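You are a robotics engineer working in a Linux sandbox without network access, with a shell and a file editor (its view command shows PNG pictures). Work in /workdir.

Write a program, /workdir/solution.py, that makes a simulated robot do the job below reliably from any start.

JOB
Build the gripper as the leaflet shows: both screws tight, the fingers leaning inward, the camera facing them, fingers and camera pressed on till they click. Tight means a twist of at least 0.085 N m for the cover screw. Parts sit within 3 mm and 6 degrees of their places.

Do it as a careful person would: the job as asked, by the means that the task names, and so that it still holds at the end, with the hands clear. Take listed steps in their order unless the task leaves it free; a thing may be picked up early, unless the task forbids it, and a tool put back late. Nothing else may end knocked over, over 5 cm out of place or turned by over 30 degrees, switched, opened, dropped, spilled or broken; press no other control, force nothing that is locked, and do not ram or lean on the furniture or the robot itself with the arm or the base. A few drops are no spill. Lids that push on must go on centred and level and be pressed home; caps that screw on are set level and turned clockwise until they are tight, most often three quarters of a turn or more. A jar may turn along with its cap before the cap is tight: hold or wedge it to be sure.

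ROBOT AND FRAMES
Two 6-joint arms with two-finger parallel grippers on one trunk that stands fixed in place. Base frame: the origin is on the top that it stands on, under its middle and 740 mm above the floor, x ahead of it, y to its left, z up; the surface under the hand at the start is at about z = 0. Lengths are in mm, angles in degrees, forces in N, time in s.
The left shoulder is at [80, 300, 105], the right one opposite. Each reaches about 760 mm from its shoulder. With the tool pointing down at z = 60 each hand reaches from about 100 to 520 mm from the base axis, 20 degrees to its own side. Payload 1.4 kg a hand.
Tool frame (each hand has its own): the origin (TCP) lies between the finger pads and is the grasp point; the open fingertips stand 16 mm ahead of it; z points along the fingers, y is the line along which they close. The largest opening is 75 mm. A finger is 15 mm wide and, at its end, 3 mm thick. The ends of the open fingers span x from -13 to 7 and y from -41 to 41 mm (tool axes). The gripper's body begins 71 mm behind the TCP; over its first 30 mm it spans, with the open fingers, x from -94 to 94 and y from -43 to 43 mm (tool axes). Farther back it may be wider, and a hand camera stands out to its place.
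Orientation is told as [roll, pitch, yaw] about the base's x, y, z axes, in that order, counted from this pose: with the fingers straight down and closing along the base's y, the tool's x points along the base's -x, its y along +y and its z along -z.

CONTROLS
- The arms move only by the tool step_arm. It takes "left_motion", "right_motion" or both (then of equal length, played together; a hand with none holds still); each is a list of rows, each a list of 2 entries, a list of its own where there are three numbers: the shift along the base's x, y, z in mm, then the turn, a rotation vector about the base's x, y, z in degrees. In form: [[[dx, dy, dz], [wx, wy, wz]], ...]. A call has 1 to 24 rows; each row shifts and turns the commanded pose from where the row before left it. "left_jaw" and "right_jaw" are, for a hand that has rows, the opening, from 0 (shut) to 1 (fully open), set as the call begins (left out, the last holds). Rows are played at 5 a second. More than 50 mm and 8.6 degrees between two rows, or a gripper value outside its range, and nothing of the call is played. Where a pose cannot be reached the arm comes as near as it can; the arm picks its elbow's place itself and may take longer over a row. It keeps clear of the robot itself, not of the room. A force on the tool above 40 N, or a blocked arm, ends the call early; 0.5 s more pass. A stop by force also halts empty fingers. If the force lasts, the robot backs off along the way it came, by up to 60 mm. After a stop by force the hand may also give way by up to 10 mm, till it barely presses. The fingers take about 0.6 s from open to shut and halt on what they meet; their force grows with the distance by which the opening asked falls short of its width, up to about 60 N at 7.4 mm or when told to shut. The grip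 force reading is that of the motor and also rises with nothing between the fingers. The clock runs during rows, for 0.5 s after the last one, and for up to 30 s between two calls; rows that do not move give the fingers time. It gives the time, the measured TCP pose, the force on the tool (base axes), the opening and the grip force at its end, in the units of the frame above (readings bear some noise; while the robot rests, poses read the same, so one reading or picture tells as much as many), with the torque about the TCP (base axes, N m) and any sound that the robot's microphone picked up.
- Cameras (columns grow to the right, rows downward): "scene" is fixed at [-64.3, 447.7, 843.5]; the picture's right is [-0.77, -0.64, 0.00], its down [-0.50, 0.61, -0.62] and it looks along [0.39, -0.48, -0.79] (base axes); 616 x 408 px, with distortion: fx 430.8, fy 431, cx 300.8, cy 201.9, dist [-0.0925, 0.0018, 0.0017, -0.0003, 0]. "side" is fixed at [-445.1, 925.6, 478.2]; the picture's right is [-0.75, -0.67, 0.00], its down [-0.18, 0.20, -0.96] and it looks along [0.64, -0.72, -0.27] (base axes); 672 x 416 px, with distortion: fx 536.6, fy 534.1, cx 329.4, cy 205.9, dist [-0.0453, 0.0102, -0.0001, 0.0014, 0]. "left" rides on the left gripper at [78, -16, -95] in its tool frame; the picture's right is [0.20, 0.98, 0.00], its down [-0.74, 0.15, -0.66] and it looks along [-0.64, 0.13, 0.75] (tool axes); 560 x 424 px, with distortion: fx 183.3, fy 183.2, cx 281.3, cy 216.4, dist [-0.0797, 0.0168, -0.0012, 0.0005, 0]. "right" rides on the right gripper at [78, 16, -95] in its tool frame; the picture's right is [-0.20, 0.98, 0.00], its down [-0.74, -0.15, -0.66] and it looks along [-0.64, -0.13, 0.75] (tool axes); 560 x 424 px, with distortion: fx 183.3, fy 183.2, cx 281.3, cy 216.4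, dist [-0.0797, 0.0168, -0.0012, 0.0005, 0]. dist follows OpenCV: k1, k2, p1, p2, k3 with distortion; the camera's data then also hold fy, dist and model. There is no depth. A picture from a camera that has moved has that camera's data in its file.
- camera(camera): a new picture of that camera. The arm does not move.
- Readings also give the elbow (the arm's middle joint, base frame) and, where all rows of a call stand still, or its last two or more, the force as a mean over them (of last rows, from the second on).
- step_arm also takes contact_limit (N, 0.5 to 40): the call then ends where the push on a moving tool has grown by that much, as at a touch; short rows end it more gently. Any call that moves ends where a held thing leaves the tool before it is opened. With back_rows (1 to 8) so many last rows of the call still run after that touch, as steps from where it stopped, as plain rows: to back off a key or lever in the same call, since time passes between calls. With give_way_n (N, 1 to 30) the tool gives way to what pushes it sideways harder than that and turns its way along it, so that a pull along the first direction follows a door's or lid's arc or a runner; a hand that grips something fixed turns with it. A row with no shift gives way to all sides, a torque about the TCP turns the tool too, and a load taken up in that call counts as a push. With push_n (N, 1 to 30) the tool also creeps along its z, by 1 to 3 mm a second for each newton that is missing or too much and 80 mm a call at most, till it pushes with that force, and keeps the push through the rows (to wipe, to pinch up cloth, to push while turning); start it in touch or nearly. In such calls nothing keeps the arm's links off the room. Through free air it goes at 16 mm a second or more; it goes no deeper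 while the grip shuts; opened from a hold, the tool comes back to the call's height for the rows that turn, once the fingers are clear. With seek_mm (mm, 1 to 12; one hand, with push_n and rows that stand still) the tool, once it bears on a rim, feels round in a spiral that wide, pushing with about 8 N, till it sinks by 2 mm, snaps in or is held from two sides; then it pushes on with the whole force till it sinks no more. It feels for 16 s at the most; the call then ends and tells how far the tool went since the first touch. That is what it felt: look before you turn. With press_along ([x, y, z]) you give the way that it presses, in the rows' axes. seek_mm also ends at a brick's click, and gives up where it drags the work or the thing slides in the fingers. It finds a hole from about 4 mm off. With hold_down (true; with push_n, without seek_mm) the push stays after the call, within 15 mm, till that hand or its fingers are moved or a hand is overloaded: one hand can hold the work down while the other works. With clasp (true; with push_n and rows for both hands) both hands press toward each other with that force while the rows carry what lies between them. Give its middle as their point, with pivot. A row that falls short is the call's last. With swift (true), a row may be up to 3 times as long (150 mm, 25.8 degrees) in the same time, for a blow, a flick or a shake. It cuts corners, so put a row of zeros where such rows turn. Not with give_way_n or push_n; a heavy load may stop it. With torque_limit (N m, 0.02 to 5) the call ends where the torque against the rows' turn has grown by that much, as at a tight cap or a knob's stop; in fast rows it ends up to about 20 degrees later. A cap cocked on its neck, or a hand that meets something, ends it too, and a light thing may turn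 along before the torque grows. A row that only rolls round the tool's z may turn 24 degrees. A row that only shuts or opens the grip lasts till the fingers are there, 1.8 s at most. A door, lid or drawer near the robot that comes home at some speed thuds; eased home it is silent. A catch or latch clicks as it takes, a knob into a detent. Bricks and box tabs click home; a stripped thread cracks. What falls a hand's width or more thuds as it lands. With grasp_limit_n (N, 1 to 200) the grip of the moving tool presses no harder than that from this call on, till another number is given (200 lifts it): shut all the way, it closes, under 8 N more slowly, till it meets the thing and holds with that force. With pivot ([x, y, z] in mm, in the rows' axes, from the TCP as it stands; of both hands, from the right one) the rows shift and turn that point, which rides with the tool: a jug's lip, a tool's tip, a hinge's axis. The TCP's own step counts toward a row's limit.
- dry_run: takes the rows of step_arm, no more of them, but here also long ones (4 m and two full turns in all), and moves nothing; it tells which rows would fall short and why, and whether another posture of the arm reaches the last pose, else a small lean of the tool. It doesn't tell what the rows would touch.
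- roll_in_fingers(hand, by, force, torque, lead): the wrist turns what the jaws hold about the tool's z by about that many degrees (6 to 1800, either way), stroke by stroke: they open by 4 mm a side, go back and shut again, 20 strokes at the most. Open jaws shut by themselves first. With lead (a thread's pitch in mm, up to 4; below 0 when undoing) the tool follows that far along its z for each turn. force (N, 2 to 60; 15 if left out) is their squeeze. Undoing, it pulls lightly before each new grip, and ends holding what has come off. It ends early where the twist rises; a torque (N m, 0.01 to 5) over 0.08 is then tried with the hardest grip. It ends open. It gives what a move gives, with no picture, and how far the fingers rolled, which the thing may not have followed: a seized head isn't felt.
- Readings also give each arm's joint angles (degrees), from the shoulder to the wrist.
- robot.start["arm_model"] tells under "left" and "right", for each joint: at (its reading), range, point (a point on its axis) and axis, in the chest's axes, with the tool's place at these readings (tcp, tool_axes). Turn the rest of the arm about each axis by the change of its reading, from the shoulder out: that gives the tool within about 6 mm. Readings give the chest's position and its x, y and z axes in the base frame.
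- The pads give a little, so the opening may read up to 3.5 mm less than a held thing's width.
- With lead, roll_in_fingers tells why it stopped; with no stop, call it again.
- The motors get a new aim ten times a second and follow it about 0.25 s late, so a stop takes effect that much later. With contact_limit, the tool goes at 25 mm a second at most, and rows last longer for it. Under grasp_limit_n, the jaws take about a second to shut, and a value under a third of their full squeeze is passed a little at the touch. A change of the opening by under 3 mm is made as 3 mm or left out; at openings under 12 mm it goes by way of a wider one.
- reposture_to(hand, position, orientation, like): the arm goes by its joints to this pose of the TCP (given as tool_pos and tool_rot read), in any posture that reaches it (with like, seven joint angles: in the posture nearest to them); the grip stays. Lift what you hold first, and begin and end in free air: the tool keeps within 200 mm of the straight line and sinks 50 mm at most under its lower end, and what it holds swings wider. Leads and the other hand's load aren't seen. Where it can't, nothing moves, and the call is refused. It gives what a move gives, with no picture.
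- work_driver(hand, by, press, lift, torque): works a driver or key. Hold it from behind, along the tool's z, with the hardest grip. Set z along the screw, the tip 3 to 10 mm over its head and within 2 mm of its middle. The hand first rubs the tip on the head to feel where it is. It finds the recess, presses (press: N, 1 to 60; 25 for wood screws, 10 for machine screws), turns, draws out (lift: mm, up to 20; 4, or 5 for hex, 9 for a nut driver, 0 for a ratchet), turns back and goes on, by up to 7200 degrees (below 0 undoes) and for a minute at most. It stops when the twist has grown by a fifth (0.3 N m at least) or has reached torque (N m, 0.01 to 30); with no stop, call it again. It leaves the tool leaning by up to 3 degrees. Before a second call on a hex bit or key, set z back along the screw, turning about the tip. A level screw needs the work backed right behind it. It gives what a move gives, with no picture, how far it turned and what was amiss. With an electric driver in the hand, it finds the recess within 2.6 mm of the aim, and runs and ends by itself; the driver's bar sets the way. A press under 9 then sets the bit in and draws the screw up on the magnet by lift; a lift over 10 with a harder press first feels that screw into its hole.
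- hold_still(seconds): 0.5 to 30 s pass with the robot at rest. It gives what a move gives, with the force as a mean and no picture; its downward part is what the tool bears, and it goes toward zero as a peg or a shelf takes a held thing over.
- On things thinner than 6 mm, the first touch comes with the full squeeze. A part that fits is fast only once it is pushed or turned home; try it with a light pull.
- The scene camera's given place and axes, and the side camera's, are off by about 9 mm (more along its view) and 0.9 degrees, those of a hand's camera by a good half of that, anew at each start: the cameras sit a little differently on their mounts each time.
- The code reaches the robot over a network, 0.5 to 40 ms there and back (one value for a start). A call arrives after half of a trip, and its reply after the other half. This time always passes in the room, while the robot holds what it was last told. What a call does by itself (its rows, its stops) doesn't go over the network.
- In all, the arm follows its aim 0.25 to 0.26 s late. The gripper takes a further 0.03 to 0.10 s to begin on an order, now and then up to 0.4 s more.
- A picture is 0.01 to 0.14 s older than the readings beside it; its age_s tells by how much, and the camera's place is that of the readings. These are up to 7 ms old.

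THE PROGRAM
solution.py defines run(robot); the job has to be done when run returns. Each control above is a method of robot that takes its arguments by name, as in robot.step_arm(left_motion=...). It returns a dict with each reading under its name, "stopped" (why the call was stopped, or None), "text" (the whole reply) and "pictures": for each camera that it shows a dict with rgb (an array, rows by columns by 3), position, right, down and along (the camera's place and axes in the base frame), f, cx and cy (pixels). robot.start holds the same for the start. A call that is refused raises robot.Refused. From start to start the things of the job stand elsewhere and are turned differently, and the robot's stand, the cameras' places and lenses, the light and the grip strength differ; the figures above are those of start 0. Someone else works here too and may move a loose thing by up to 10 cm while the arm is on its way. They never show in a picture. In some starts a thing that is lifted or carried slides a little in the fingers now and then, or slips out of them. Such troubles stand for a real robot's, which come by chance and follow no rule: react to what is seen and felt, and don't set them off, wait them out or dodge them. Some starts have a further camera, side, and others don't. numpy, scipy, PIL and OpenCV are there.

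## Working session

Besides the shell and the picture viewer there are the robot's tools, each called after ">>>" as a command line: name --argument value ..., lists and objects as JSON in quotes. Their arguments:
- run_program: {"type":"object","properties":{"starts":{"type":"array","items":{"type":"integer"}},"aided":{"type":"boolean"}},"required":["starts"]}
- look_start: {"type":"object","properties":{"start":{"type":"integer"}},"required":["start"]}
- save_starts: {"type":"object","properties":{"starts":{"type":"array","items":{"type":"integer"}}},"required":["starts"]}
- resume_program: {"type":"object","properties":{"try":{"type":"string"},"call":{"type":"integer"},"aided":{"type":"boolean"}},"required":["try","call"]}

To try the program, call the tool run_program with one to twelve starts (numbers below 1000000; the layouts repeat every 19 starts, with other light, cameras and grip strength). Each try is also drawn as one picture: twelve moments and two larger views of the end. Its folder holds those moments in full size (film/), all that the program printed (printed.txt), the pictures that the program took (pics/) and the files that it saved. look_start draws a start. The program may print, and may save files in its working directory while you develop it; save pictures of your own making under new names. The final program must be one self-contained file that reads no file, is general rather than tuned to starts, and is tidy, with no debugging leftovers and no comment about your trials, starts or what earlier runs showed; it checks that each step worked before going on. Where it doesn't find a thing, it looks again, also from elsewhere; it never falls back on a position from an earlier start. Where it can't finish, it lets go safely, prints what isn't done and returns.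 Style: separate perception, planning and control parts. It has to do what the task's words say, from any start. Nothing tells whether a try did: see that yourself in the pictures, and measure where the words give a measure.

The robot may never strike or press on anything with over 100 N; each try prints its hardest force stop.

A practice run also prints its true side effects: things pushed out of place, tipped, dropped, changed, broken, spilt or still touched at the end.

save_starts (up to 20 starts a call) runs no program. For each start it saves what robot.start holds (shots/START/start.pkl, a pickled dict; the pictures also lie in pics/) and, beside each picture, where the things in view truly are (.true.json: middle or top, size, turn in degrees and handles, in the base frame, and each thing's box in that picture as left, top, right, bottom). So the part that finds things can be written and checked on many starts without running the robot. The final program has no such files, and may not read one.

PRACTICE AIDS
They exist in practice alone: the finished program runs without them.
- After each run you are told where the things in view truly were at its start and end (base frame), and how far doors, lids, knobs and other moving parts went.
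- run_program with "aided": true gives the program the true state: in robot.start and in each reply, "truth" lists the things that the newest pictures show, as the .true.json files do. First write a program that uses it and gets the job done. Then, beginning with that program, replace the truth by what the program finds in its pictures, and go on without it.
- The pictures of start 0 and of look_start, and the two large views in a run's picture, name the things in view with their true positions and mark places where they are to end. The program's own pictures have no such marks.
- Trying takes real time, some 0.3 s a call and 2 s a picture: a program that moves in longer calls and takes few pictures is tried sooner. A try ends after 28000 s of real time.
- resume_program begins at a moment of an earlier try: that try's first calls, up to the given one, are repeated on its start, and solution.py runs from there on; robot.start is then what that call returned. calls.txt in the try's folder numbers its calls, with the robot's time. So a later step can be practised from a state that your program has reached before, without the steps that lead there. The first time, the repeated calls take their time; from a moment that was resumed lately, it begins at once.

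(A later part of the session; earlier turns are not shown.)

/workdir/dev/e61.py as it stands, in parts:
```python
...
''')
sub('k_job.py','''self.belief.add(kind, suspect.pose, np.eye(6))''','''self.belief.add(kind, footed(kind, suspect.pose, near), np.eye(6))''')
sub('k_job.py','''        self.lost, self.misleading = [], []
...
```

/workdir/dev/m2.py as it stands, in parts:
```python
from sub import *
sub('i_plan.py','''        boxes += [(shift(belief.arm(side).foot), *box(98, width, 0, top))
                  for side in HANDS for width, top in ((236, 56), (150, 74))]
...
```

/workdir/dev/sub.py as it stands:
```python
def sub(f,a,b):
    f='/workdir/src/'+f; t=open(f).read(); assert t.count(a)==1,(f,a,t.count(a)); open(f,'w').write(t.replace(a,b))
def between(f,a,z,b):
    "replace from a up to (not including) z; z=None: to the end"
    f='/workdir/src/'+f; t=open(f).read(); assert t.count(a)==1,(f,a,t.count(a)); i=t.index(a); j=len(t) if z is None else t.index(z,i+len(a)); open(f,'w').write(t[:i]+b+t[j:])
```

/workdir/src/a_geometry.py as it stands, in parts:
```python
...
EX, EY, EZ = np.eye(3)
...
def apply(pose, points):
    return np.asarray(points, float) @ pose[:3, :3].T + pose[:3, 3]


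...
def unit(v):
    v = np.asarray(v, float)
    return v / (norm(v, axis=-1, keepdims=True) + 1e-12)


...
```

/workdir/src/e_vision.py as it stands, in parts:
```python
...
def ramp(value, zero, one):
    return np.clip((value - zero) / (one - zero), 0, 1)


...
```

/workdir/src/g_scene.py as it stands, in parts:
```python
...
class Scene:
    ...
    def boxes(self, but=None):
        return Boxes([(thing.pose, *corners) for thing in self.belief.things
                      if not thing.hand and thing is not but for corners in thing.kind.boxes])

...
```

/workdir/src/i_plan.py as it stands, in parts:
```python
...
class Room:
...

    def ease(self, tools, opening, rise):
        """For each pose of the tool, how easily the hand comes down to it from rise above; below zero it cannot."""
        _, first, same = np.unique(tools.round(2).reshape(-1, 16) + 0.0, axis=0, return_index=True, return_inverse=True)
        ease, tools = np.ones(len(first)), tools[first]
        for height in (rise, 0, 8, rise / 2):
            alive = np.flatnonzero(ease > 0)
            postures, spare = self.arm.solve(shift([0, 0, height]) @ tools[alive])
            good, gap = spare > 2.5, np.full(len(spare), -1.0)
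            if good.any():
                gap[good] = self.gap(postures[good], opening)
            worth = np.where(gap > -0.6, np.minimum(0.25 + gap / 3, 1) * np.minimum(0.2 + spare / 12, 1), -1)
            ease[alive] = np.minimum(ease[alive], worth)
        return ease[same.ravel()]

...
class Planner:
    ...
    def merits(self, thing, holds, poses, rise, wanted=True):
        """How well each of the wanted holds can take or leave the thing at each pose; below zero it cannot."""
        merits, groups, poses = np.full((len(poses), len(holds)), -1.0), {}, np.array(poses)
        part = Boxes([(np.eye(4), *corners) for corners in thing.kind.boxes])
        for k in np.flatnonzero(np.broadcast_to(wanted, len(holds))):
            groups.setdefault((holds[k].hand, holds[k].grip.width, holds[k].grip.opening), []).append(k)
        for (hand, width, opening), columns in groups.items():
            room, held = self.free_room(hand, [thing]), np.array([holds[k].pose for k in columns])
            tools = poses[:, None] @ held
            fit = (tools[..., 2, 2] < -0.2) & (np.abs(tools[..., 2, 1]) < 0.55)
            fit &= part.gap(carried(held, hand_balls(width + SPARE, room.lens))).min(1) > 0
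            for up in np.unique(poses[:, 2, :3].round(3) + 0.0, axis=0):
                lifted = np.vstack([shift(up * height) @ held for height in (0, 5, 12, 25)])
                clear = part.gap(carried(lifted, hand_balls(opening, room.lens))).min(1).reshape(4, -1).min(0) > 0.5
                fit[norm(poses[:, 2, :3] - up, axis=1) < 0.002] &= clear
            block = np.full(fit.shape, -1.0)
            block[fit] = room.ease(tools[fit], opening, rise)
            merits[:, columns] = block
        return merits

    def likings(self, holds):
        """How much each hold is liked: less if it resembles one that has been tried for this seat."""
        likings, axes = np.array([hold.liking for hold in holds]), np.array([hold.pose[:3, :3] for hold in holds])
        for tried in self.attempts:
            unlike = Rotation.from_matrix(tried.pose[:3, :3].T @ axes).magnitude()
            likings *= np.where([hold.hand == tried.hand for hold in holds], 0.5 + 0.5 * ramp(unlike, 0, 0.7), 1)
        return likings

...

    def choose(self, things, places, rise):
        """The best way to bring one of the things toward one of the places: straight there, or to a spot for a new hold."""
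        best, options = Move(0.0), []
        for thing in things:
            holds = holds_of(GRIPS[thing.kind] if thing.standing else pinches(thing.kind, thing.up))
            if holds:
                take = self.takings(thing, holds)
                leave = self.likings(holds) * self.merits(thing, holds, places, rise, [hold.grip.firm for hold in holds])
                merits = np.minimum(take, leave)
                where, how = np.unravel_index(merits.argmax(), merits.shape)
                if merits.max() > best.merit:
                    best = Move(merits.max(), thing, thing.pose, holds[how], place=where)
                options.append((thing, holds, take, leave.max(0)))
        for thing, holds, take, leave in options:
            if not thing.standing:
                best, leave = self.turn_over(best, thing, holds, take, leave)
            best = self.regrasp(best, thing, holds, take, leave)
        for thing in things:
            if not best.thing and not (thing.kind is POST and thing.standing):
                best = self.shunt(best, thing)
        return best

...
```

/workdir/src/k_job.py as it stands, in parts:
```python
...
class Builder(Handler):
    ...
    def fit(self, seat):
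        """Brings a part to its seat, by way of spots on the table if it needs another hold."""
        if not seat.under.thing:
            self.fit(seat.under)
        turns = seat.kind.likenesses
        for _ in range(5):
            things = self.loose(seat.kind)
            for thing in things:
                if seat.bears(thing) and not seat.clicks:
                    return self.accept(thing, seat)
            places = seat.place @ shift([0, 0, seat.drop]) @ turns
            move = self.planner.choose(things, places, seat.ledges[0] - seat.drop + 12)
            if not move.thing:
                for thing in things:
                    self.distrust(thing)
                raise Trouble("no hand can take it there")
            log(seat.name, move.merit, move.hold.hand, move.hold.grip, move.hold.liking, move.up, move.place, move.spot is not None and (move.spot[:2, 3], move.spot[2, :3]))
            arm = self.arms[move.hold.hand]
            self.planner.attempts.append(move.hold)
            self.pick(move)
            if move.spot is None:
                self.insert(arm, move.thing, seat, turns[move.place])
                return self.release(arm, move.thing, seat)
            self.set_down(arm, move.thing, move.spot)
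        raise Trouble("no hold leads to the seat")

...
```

View /tmp/b.png

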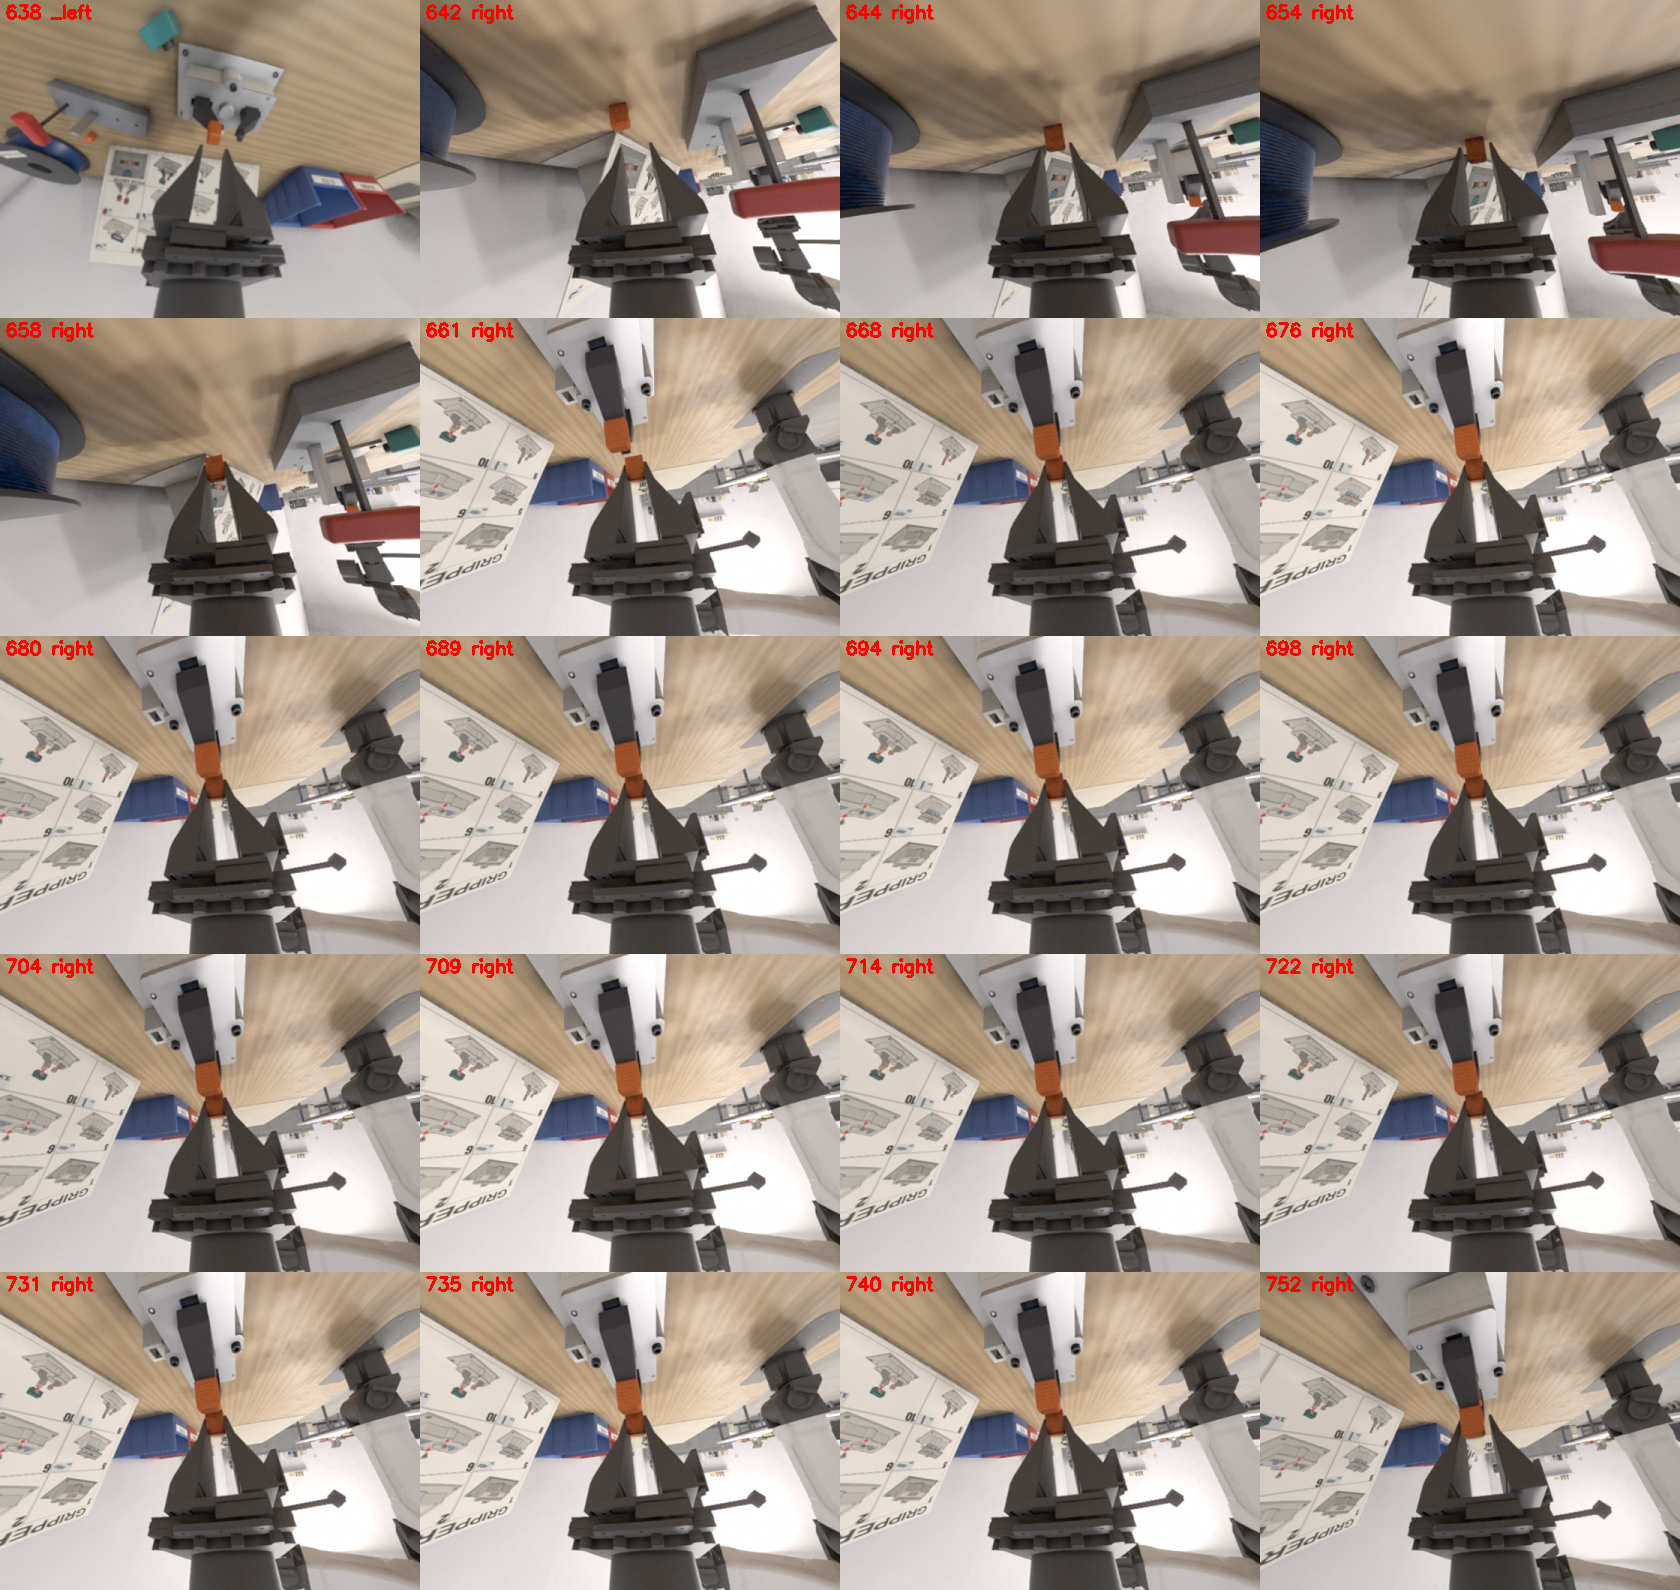

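View /tmp/a.png

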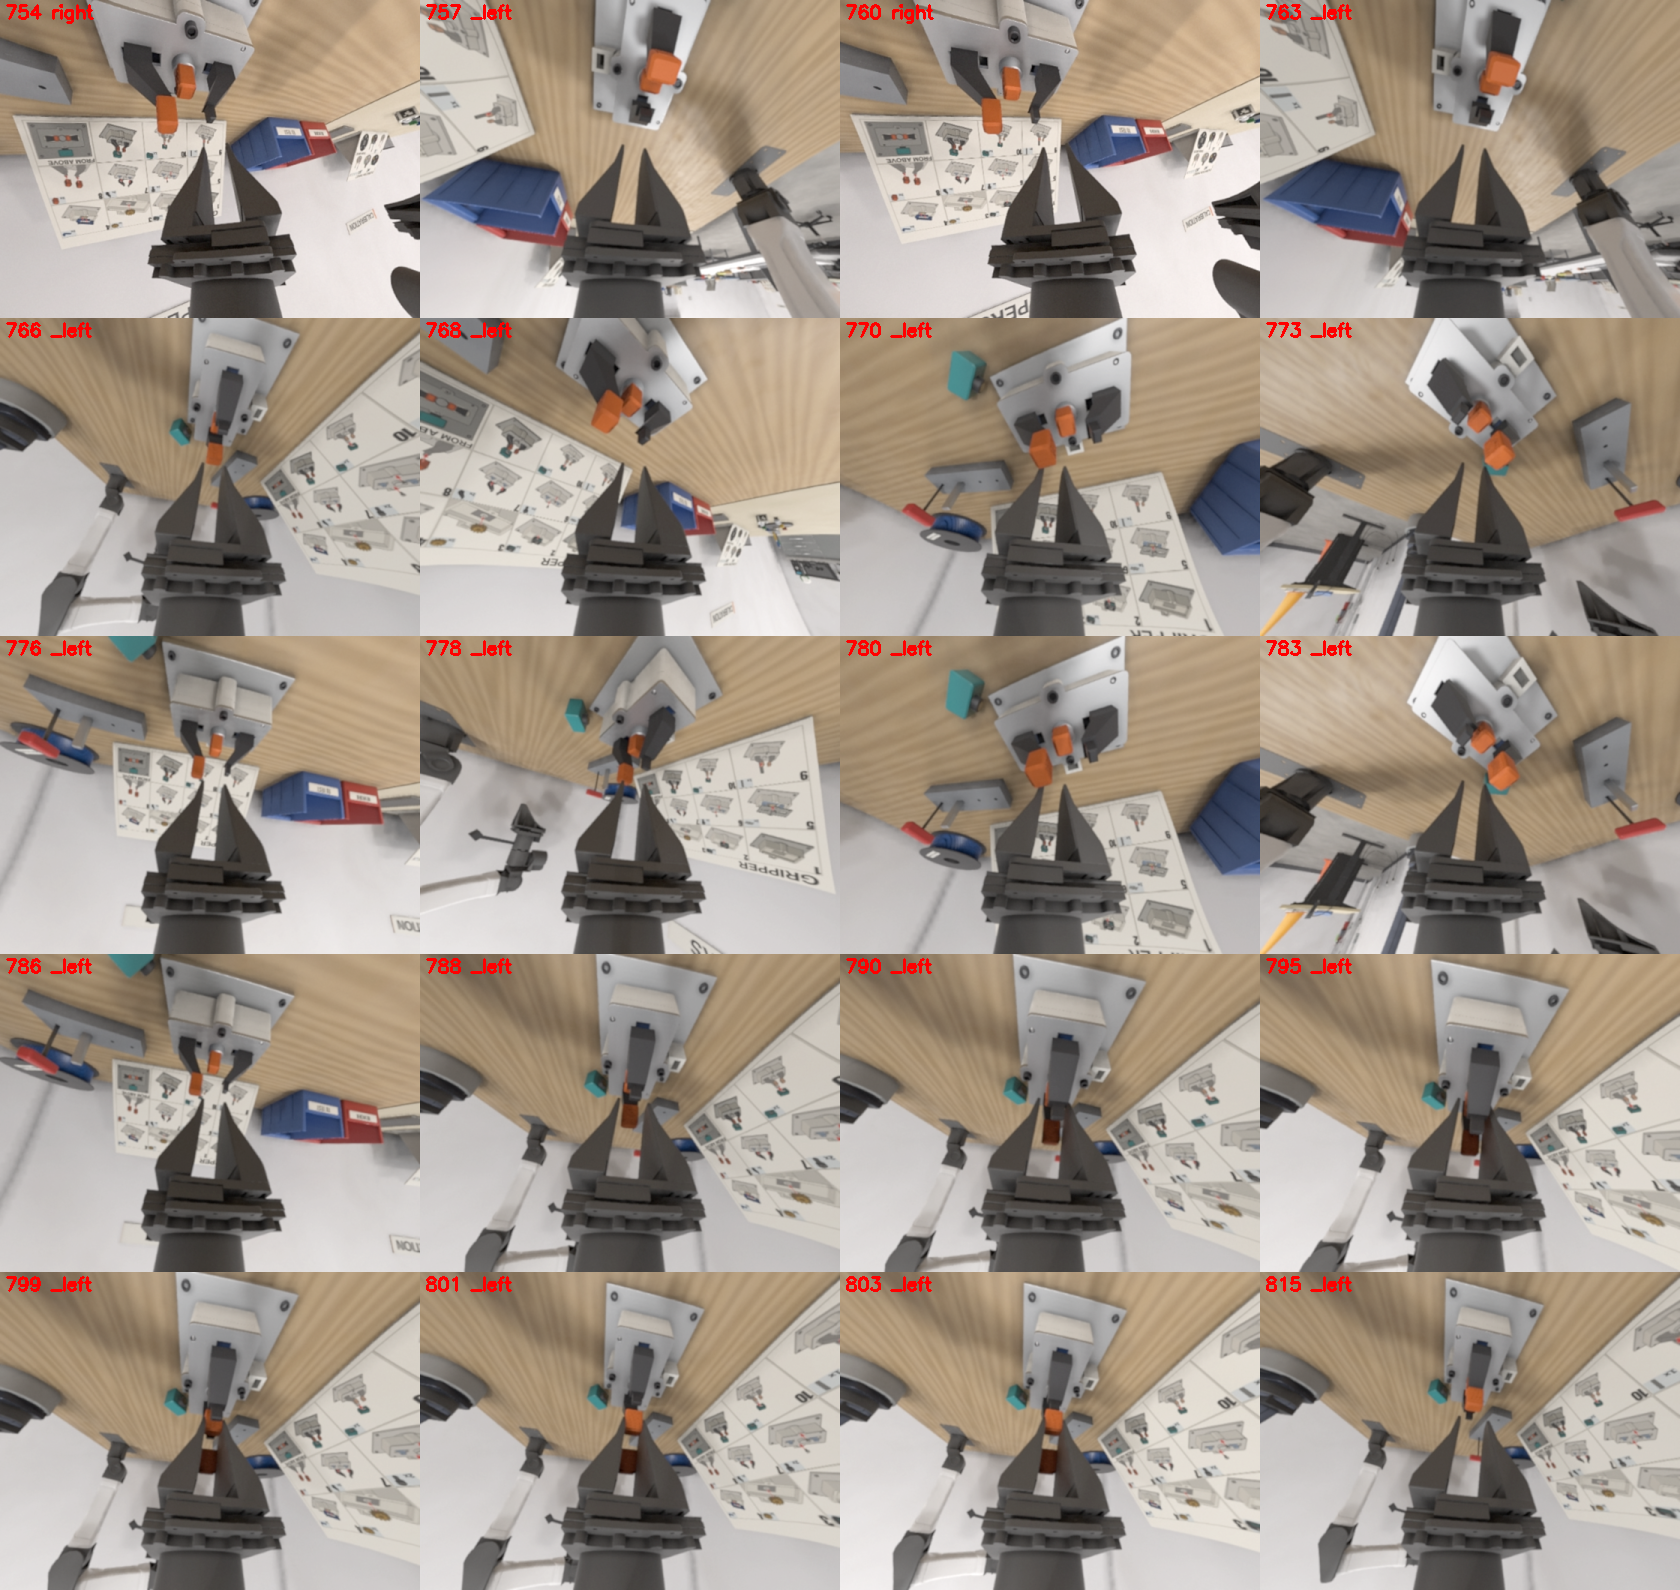

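```bash
cd /workdir; sed -n '/^class Boxes/,/^def gap_to_segment/p' src/d_arm.py; sed -n 85,103p src/d_arm.py; grep -n "def apply\|def ramp\|def carried\|def unit" -A4 src/*.py | head -50; grep -n "^TIP\|^FINGER" -A8 src/c_parts.py | head -40; cat dev/rp.py; sed -n '/def checkpoint/,/^def pic_from/p' dev/harness.py; cat dev/wrapper_solution.py; ls runs/*/*.pkl | tr '\n' ' ' | cut -c1-3000
```

```text
class Boxes:
    """Obstacles as boxes, each given by a pose and two opposite corners."""

    def __init__(self, boxes):
        self.into = np.array([inv(pose @ shift(np.add(low, high) / 2)) for pose, low, high in boxes], np.float32)
        self.half = np.array([np.subtract(high, low) / 2 for _, low, high in boxes], np.float32)

    def gap(self, balls):
        """Distance of each ball from the nearest box."""
        centres = balls[..., :3].reshape(-1, 3).astype(np.float32)
        distances = [self.distance(centres[first:first + 2000]) for first in range(0, len(centres), 2000)]
        return np.concatenate([np.zeros(0), *distances]).reshape(balls.shape[:-1]) - balls[..., 3]

    def distance(self, centres):
        local = (centres @ self.into[:, :3, :3].reshape(-1, 3).T).reshape(len(centres), -1, 3) + self.into[:, :3, 3]
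        beyond = np.abs(local) - self.half
        outside = np.maximum(beyond, 0)
        return (np.sqrt(np.einsum("nbk,nbk->nb", outside, outside)) + np.minimum(beyond.max(2), 0)).min(1)


def gap_to_segment(balls, a, b):
        return q, room


def line_of_balls(a, b, radius, gap):
    count = int(norm(np.subtract(b, a)) / gap) + 2
    return np.c_[np.linspace(a, b, count), np.full(count, radius)]


def jaw_balls():
    """Balls that fill the finger on the tool's +y side when the jaws are shut."""
    balls = []
    for z in (14, 11, 7, 2, -4, -12, -21, -32, -44, -58):
        rear, inner, outer = (np.interp(-z, -JAW_PROFILE[:, 0], column) for column in JAW_PROFILE.T[1:])
        r, y = (outer - inner) / 2, (outer + inner) / 2
        balls.append(line_of_balls([JAW_FRONT - 0.85 * r, y, z], [rear + r, y, z], r, max(4.5, 1.7 * r)))
    return np.vstack(balls + [[[-86, 13, -66, 13], [-3, 13, -64, 12]]])


JAW_BALLS = jaw_balls()
src/a_geometry.py:56:def apply(pose, points):
src/a_geometry.py-57-    return np.asarray(points, float) @ pose[:3, :3].T + pose[:3, 3]
src/a_geometry.py-58-
src/a_geometry.py-59-
src/a_geometry.py-60-def nudge(step):
--
src/a_geometry.py:86:def unit(v):
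src/a_geometry.py-87-    v = np.asarray(v, float)
src/a_geometry.py-88-    return v / (norm(v, axis=-1, keepdims=True) + 1e-12)
src/a_geometry.py-89-
src/a_geometry.py-90-
--
src/d_arm.py:128:def carried(poses, balls):
src/d_arm.py-129-    """The balls as each of the poses places them."""
src/d_arm.py-130-    centres = balls[:, :3] @ poses[:, :3, :3].transpose(0, 2, 1) + poses[:, None, :3, 3]
src/d_arm.py-131-    return np.concatenate([centres, np.broadcast_to(balls[:, 3:], centres.shape[:2] + (1,))], 2)
src/d_arm.py-132-
--
src/e_vision.py:7:def ramp(value, zero, one):
src/e_vision.py-8-    return np.clip((value - zero) / (one - zero), 0, 1)
src/e_vision.py-9-
src/e_vision.py-10-
src/e_vision.py-11-def sample(image, pixels):
188:FINGER = Kind("finger", finger_shape(), DARK, 360,
189-              [box(20, 22, 0, 20), box(23, 21.5, 20, 29, (-4, 0)), box(20, 20, 29, 38, (-10.5, 0)),
190-               box(17, 18, 38, 46.5, (-16, 0)), box(6, 10, 46.5, 60, (-19, 0))], 2)
191:TIP = Kind("fingertip", tip_shape(), ORANGE, 180, [box(14, 18, 0, 23)], 2)
192-POST = Kind("camera post", post_shape(), PALE, 180, [box(14, 8, 0, 85)])
193-CAMERA = Kind("camera", camera_shape(), TEAL, 360, [box(42, 24, 0, 34), box(17, 8, 11.5, 29, (0, -16))])
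194-KEY = Kind("key", key_shape(), RED, 180, [box(20, 60, 88, 108), box(8, 8, 22, 88)])
195-SOCKETS = {KEY: [62, 0, 4], POST: [15, 0, 4.3]}
196-END_OVER_END = turned_about(POST.shape.middle, [180, 0, 0])
197-
198-
199-def footed(kind, pose, place):
from env import *
import pickle
class Fake:
    Refused=Exception
    def __init__(s,start): s.start=start
def surveyed(run,n):
    start=pickle.load(open(f'/workdir/shots/{n}/start.pkl','rb')); b=Builder(Fake(start)); F=pics_by_call(run); S=b.scene
    for hand in HANDS:
        S.pictures.append(b.rig.picture(hand,start)); S.see_own_hand(S.pictures[-1])
    ks=sorted(F); k=0
    for hand in HANDS:
        while hand in F[ks[k]] and k<24 and ks[k]<=48:
            S.pictures.append(pic_from(b,F[ks[k]],start,75 if 0 else 10)); b.belief.moved(hand,S.pictures[-1].postures[hand]); k+=1
        S.see_own_hand(S.pictures[-1]); print(hand,k,S.locate_housing(hand))
    S.search(HOLDER); S.find_post(S.pictures)
    return b,start,F
def assemble(b,upto):
    b.seats=leaflet(b.scene.housing)
    for s in b.seats[:upto]:
        pose=b.scene.housing.pose@s.nominal@shift([0,0,-THREAD*(s.kind is SCREW)])
        s.thing=b.belief.add(s.kind,pose,spread(1,1,1,1,1,1)); s.thing.fitted=True
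def checkpoint(b,name):
    if "take_stock" in b.__dict__: return
    n=b.rig.robot.n; b.truths=b.rig.robot.all if name in('survey','stock') else None; save((n,b),f'ck_{name}.pkl'); print(f'== {name}: call {n}, t={b.rig.reading["time_s"]} real {time.time()-T0:.0f} cpu {time.process_time():.0f} wait {b.rig.robot.wait}')
def resume(robot,path):
    spy=Spy(robot); spy.n,b=load(path,spy)
    b.__dict__.setdefault('lost',[]); b.__dict__.setdefault('strayed',set()); b.__dict__.setdefault('misleading',[]); b.planner.__dict__.setdefault('attempts',[])
    for a in b.arms.values(): a.__dict__.setdefault('shut',False)
    if not isinstance(b.lost,list): b.lost=[b.lost]
    if b.seats:
        old={s.name:s.thing for s in b.seats}; b.seats=leaflet(b.scene.all(HOUSING)[0])
        for s in b.seats: s.thing=old.get(s.name)
        if 'todo' in b.__dict__: b.todo={n:f for n,f in b.steps() if n in b.todo}
        else: b.todo={n:f for n,f in b.steps() if not any(n.endswith('the '+d) for d in b.done)}
    return b
def overlay(b,picture,things,centre=None,half=45,size=450,draw=True):
    "zoomed crop with believed outlines"
    B=b.belief; B.aim(picture)
    c=apply(B.seen(things[0],picture)[0],things[0].kind.shape.middle) if centre is None else apply(picture.view,centre)
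    uv=picture.project(c); r=half*picture.focal[0]/c[2]; k=size/(2*r)
    M=np.array([[k,0,size/2-k*uv[0]],[0,k,size/2-k*uv[1]]])
    im=cv2.warpAffine((255*(picture.rgb/255)**.7).astype(np.uint8),M,(size,size),flags=cv2.INTER_CUBIC)
    for i,t in enumerate(things if draw else []):
        o=Outline(picture,t.kind.shape,B.seen(t,picture)[0],b.scene.occluders(picture,t))
        for p in o.pixel@M[:,:2].T+M[:,2]: cv2.circle(im,tuple(np.round(p*8).astype(int)),6,[(255,0,0),(0,255,0),(255,255,0),(255,0,255)][i%4],-1,cv2.LINE_AA,3)
    return im
def sheet(ims,cols,out='/tmp/a.png'):
    h=max(i.shape[0] for i in ims); w=max(i.shape[1] for i in ims); W=np.zeros((-(-len(ims)//cols)*h,cols*w,3),np.uint8)
    for k,i in enumerate(ims): W[k//cols*h:k//cols*h+i.shape[0],k%cols*w:k%cols*w+i.shape[1]]=i
    cv2.imwrite(out,W[...,::-1])
def sd(b,thing,other):
    p,s=b.belief.relative(thing,other,b.rig.postures); return np.sqrt(np.diag(s@b.belief.cov@s.T))
def _f(x):
    if isinstance(x,Grip): return f"G({yaw_of(x.base):.0f},w{x.width},lip{x.lip:.0f})"
    if isinstance(x,(float,np.floating)): return f'{x:.2f}'
    if isinstance(x,np.ndarray): return '['+' '.join(_f(v) for v in x)+']'
    if isinstance(x,(list,tuple)): return '('+','.join(_f(v) for v in x)+')'
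    return str(x)
def log(*a): print(*map(_f,a),flush=True)
SNAPS=[]
def snap(b,things,half=None):
    SNAPS.append(overlay(b,b.picture,things,half=half or things[0].kind.shape.radius+15,size=330))
    k=(len(SNAPS)-1)//12; sheet(SNAPS[12*k:],4,f'ov{k}.png')
def truly(b,kind):
    H=upright(*b.scene.all(HOUSING)[0].pose[:2,3],0,yaw_of(b.scene.all(HOUSING)[0].pose))
    log('truth',[(as_step(inv(H)@true_pose(kind,t))[[0,1,2,5]],{k:v for k,v in t.items() if k not in('name','centre','yaw','size','foot_top_z','box')}) for t in b.rig.robot.truth or [] if t['name']==TRUE_NAME[kind.name]])

def truth_of(b,thing):
    "true minus believed middle (base axes), yaw, tilt true/believed"
    P=b.belief.located(thing,b.rig.postures)[0]; c=apply(P,thing.kind.shape.middle)
    T=[t for t in b.rig.robot.truth or [] if t['name']==TRUE_NAME[thing.kind.name]]
    if not T: return 'T-'
    t=min(T,key=lambda t:norm(np.array(t['centre'])-c)); d=np.array(t['centre'])-c
    dy=wrap(t['yaw']-yaw_of(P),thing.kind.period) if thing.kind.period else 0
    return f"T[{d[0]:.1f} {d[1]:.1f} {d[2]:.1f} y{dy:.0f} t{t['tilt']}/{angle_between(P[:3,2],EZ):.0f}]"
def drive(robot,job,ck=None):
    "run job(b) with the log in a file; print only the gist"
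    import contextlib,traceback
    with open('log.txt','w',buffering=1) as f, contextlib.redirect_stdout(f):
        b=resume(robot,ck) if ck else Builder(Spy(robot))
        try: job(b); print('* FINISHED')
        except Exception as e:
            print('*',repr(e)); traceback.print_exc(file=f)
            try: checkpoint(b,'end')
            except Exception: pass
        b.withdraw()
    L=open('log.txt').read().split('\n'); names=('Trying','drift','The ')
    print('\n'.join([l[:150] for l in L if l.startswith(names+('*',))][:30])); print([l for l in L if l.startswith('==')][-1:])
def pic_from(b,path,start,opening=20):
import sys; sys.path.insert(0,'/workdir/dev')
from env import *
def run(robot):
    drive(robot,Builder.build)
runs/004_start0/log.pkl runs/005_start5/log.pkl runs/006_start0/log.pkl runs/007_start0/log.pkl runs/007_start1/log.pkl runs/007_start2/log.pkl runs/007_start3/log.pkl runs/008_start0/fine.pkl runs/009_start0/fine.pkl runs/009_start0/log.pkl runs/010_start0/ck_survey.pkl runs/010_start0/truth.pkl runs/011_start0/ck_hover.pkl runs/011_start0/ck_stock.pkl runs/014_start0/ck_obs.pkl runs/015_start0/ck_cover.pkl runs/015_start0/ck_motor.pkl runs/015_start0/ck_pinion.pkl runs/015_start0/ck_slide1.pkl runs/015_start0/ck_slide2.pkl runs/016_start0/ck_cover.pkl runs/017_start0/ck_screwheld.pkl runs/019_start0/ck_s9.pkl runs/022_start0/ck_loose1.pkl runs/022_start0/ck_screw1.pkl runs/024_start0/ck_finger1.pkl runs/024_start0/ck_finger2.pkl runs/024_start0/ck_loose2.pkl runs/024_start0/ck_screw2.pkl runs/026_start0/ck_fingertip1.pkl runs/026_start0/ck_fingertip2.pkl runs/026_start0/ck_post.pkl runs/028_start0/ck_camera.pkl runs/028_start0/ck_staged.pkl runs/029_start0/ck_survey.pkl runs/029_start1/ck_survey.pkl runs/029_start2/ck_survey.pkl runs/029_start3/ck_survey.pkl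 runs/029_start4/ck_survey.pkl runs/029_start5/ck_survey.pkl runs/029_start6/ck_survey.pkl runs/029_start7/ck_survey.pkl runs/029_start8/ck_survey.pkl runs/029_start9/ck_survey.pkl runs/030_start10/ck_survey.pkl runs/030_start11/ck_survey.pkl runs/030_start12/ck_survey.pkl runs/030_start13/ck_survey.pkl runs/030_start14/ck_survey.pkl runs/030_start15/ck_survey.pkl runs/030_start16/ck_survey.pkl runs/030_start17/ck_survey.pkl runs/030_start18/ck_survey.pkl runs/031_start1/ck_cover.pkl runs/031_start1/ck_firstslide.pkl runs/031_start1/ck_motor.pkl runs/031_start1/ck_pinion.pkl runs/031_start1/ck_secondslide.pkl runs/031_start1/ck_stock.pkl runs/031_start1/ck_survey.pkl runs/032_start1/ck_camera.pkl runs/032_start1/ck_camerapost.pkl runs/032_start1/ck_cover.pkl runs/032_start1/ck_firstfinger.pkl runs/032_start1/ck_firstfingertip.pkl runs/032_start1/ck_firstscrew.pkl runs/032_start1/ck_firstslide.pkl runs/032_start1/ck_motor.pkl runs/032_start1/ck_pinion.pkl runs/032_start1/ck_secondfinger.pkl runs/032_start1/ck_secondfingertip.pkl runs/032_start1/ck_secondscrew.pkl runs/032_start1/ck_secondslide.pkl runs/032_start1/ck_stock.pkl runs/032_start1/ck_survey.pkl runs/032_start3/ck_cover.pkl runs/032_start3/ck_firstfinger.pkl runs/032_start3/ck_firstscrew.pkl runs/032_start3/ck_firstslide.pkl runs/032_start3/ck_motor.pkl runs/032_start3/ck_pinion.pkl runs/032_start3/ck_secondscrew.pkl runs/032_start3/ck_secondslide.pkl runs/032_start3/ck_stock.pkl runs/032_start3/ck_survey.pkl runs/032_start6/ck_cover.pkl runs/032_start6/ck_firstscrew.pkl runs/032_start6/ck_firstslide.pkl runs/032_start6/ck_motor.pkl runs/032_start6/ck_pinion.pkl runs/032_start6/ck_secondscrew.pkl runs/032_start6/ck_secondslide.pkl runs/032_start6/ck_stock.pkl runs/032_start6/ck_survey.pkl runs/033_start0/ck_camera.pkl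 runs/033_start0/ck_camerapost.pkl runs/033_start0/ck_cover.pkl runs/033_start0/ck_firstfinger.pkl runs/033_start0/ck
```

>>> save_starts --starts '[226]'

```text
shots/226: start.pkl, pics/000_scene.true.json, pics/000_right.true.json, pics/000_left.true.json, pics/000_side.true.json
```

```bash
cd /workdir/dev; python - <<'E'
from sub import *
# B: nothing else between the shut jaws
sub('i_plan.py','''    def ease(self, tools, opening, rise):
        """For each pose of the tool, how easily the hand comes down to it from rise above; below zero it cannot."""''',
'''    def ease(self, tools, opening, width, rise):
        """For each pose of the tool, how easily the hand comes down to it from rise above; below zero it cannot.

        Nor can it where the jaws would catch something else as they shut to that width.
        """''')
sub('i_plan.py','''        for height in (rise, 0, 8, rise / 2):
''','''        for height, jaws in (rise, opening), (0, opening), (8, opening), (rise / 2, opening), (0, width - 3):
''')
sub('i_plan.py','''                gap[good] = self.gap(postures[good], opening)
''','''                gap[good] = self.gap(postures[good], jaws)
''')
sub('i_plan.py','room.ease(tools[fit], opening, rise)','room.ease(tools[fit], opening, width, rise)')
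# A: the camera should see a seat that can shift
sub('i_plan.py','''    def likings(self, holds):
''','''    def outlooks(self, holds, places, bearer):
        """For each place and hold, how well the hand's camera sees the thing that is to bear the part."""
        eyes = np.array([apply(hold.pose, self.scene.belief.mounts[hold.hand][:3, 3]) for hold in holds])
        target = apply(places[0], [0, 0, 6])
        ways = unit(np.array([apply(place, eyes + 15 * EZ) for place in places]) - target)
        rays = target + ways[:, :, None] * np.arange(12, 70, 5)[:, None]
        gap = self.scene.boxes(bearer).gap(np.pad(rays, ((0, 0),) * 3 + ((0, 1),))).min(2)
        return 0.25 + 0.75 * ramp(gap, 0, 5)

    def likings(self, holds):
''')
sub('i_plan.py','''    def choose(self, things, places, rise):
        """The best way to bring one of the things toward one of the places: straight there, or to a spot for a new hold."""
''','''    def choose(self, things, places, rise, bearer=None):
        """The best way to bring one of the things toward one of the places: straight there, or to a spot for a new hold.

        A bearer is a thing under those places that can shift, and so should be kept in sight.
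        """
''')
sub('i_plan.py','''                merits = np.minimum(take, leave)
''','''                leave *= self.outlooks(holds, places, bearer) if bearer else 1
                merits = np.minimum(take, leave)
''')
sub('k_job.py','''            move = self.planner.choose(things, places, seat.ledges[0] - seat.drop + 12)
''','''            move = self.planner.choose(things, places, seat.ledges[0] - seat.drop + 12, seat.under.slide and seat.under.thing)
''')
E
awk 'length>125' ../src/*.py | grep -v "log(\|# dev\|debug" ; ls ../runs/04*/ck_secondfingertip.pkl ../runs/04*/ck_stock.pkl; sed -n '/^def pic_from/,$p' harness.py
```

```text
            move = self.planner.choose(things, places, seat.ledges[0] - seat.drop + 12, seat.under.slide and seat.under.thing)
../runs/040_start15/ck_secondfingertip.pkl
../runs/040_start15/ck_stock.pkl
../runs/040_start3/ck_secondfingertip.pkl
../runs/040_start3/ck_stock.pkl
../runs/042_start4/ck_secondfingertip.pkl
../runs/042_start4/ck_stock.pkl
../runs/042_start6/ck_secondfingertip.pkl
../runs/042_start6/ck_stock.pkl
../runs/042_start7/ck_secondfingertip.pkl
../runs/042_start7/ck_stock.pkl
../runs/042_start8/ck_stock.pkl
../runs/043_start13/ck_secondfingertip.pkl
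../runs/043_start13/ck_stock.pkl
../runs/043_start14/ck_secondfingertip.pkl
../runs/043_start14/ck_stock.pkl
../runs/043_start7/ck_secondfingertip.pkl
../runs/043_start7/ck_stock.pkl
../runs/043_start8/ck_secondfingertip.pkl
../runs/043_start8/ck_stock.pkl
../runs/044_start1/ck_secondfingertip.pkl
../runs/044_start1/ck_stock.pkl
../runs/044_start16/ck_secondfingertip.pkl
../runs/044_start16/ck_stock.pkl
../runs/044_start2/ck_secondfingertip.pkl
../runs/044_start2/ck_stock.pkl
../runs/044_start9/ck_secondfingertip.pkl
../runs/044_start9/ck_stock.pkl
def pic_from(b,path,start,opening=20):
    "rebuild a Picture from a try's pics folder"
    d=json.load(open(path[:-4]+'.json')); d['rgb']=cv2.imread(path)[...,::-1].copy(); hand='left' if 'left' in os.path.basename(path) else 'right'
    mount=inv(read_pose(start,hand))@camera_pose(start['pictures'][hand]); q=b.belief.chains[hand].solve(camera_pose(d)@inv(mount))[0][0]
    P=Picture(d,hand,{**dict.fromkeys(HANDS,PARKED),hand:q},dict.fromkeys(HANDS,opening)); b.belief.aim(P); return P
def slides_truth(b):
    T=b.rig.robot.truth or []; g=lambda n:[t for t in T if t['name']==n]; out=[]
    for n,d in (('toothed slide',26),('gripper finger',58),('fingertip',34)):
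        if len(g(n))==2: out.append((abs(g(n)[0]['centre'][1]-g(n)[1]['centre'][1])-d)/2)
    return out,[wrap(t['yaw'],30) for t in g('drive pinion')]
def pics_by_call(run):
    import glob
    files=sorted([f for f in glob.glob(f'/workdir/runs/{run}/pics/*.png') if f.endswith(('left.png','right.png')) and not os.path.basename(f).startswith('000_')],key=lambda f:int(os.path.basename(f).split('_')[0]))
    calls=[int(l.split()[0]) for l in open(f'/workdir/runs/{run}/calls.txt') if l.split()[-1]=='camera']
    assert len(files)==len(calls),(len(files),len(calls))
    return dict(zip(calls,files))
```

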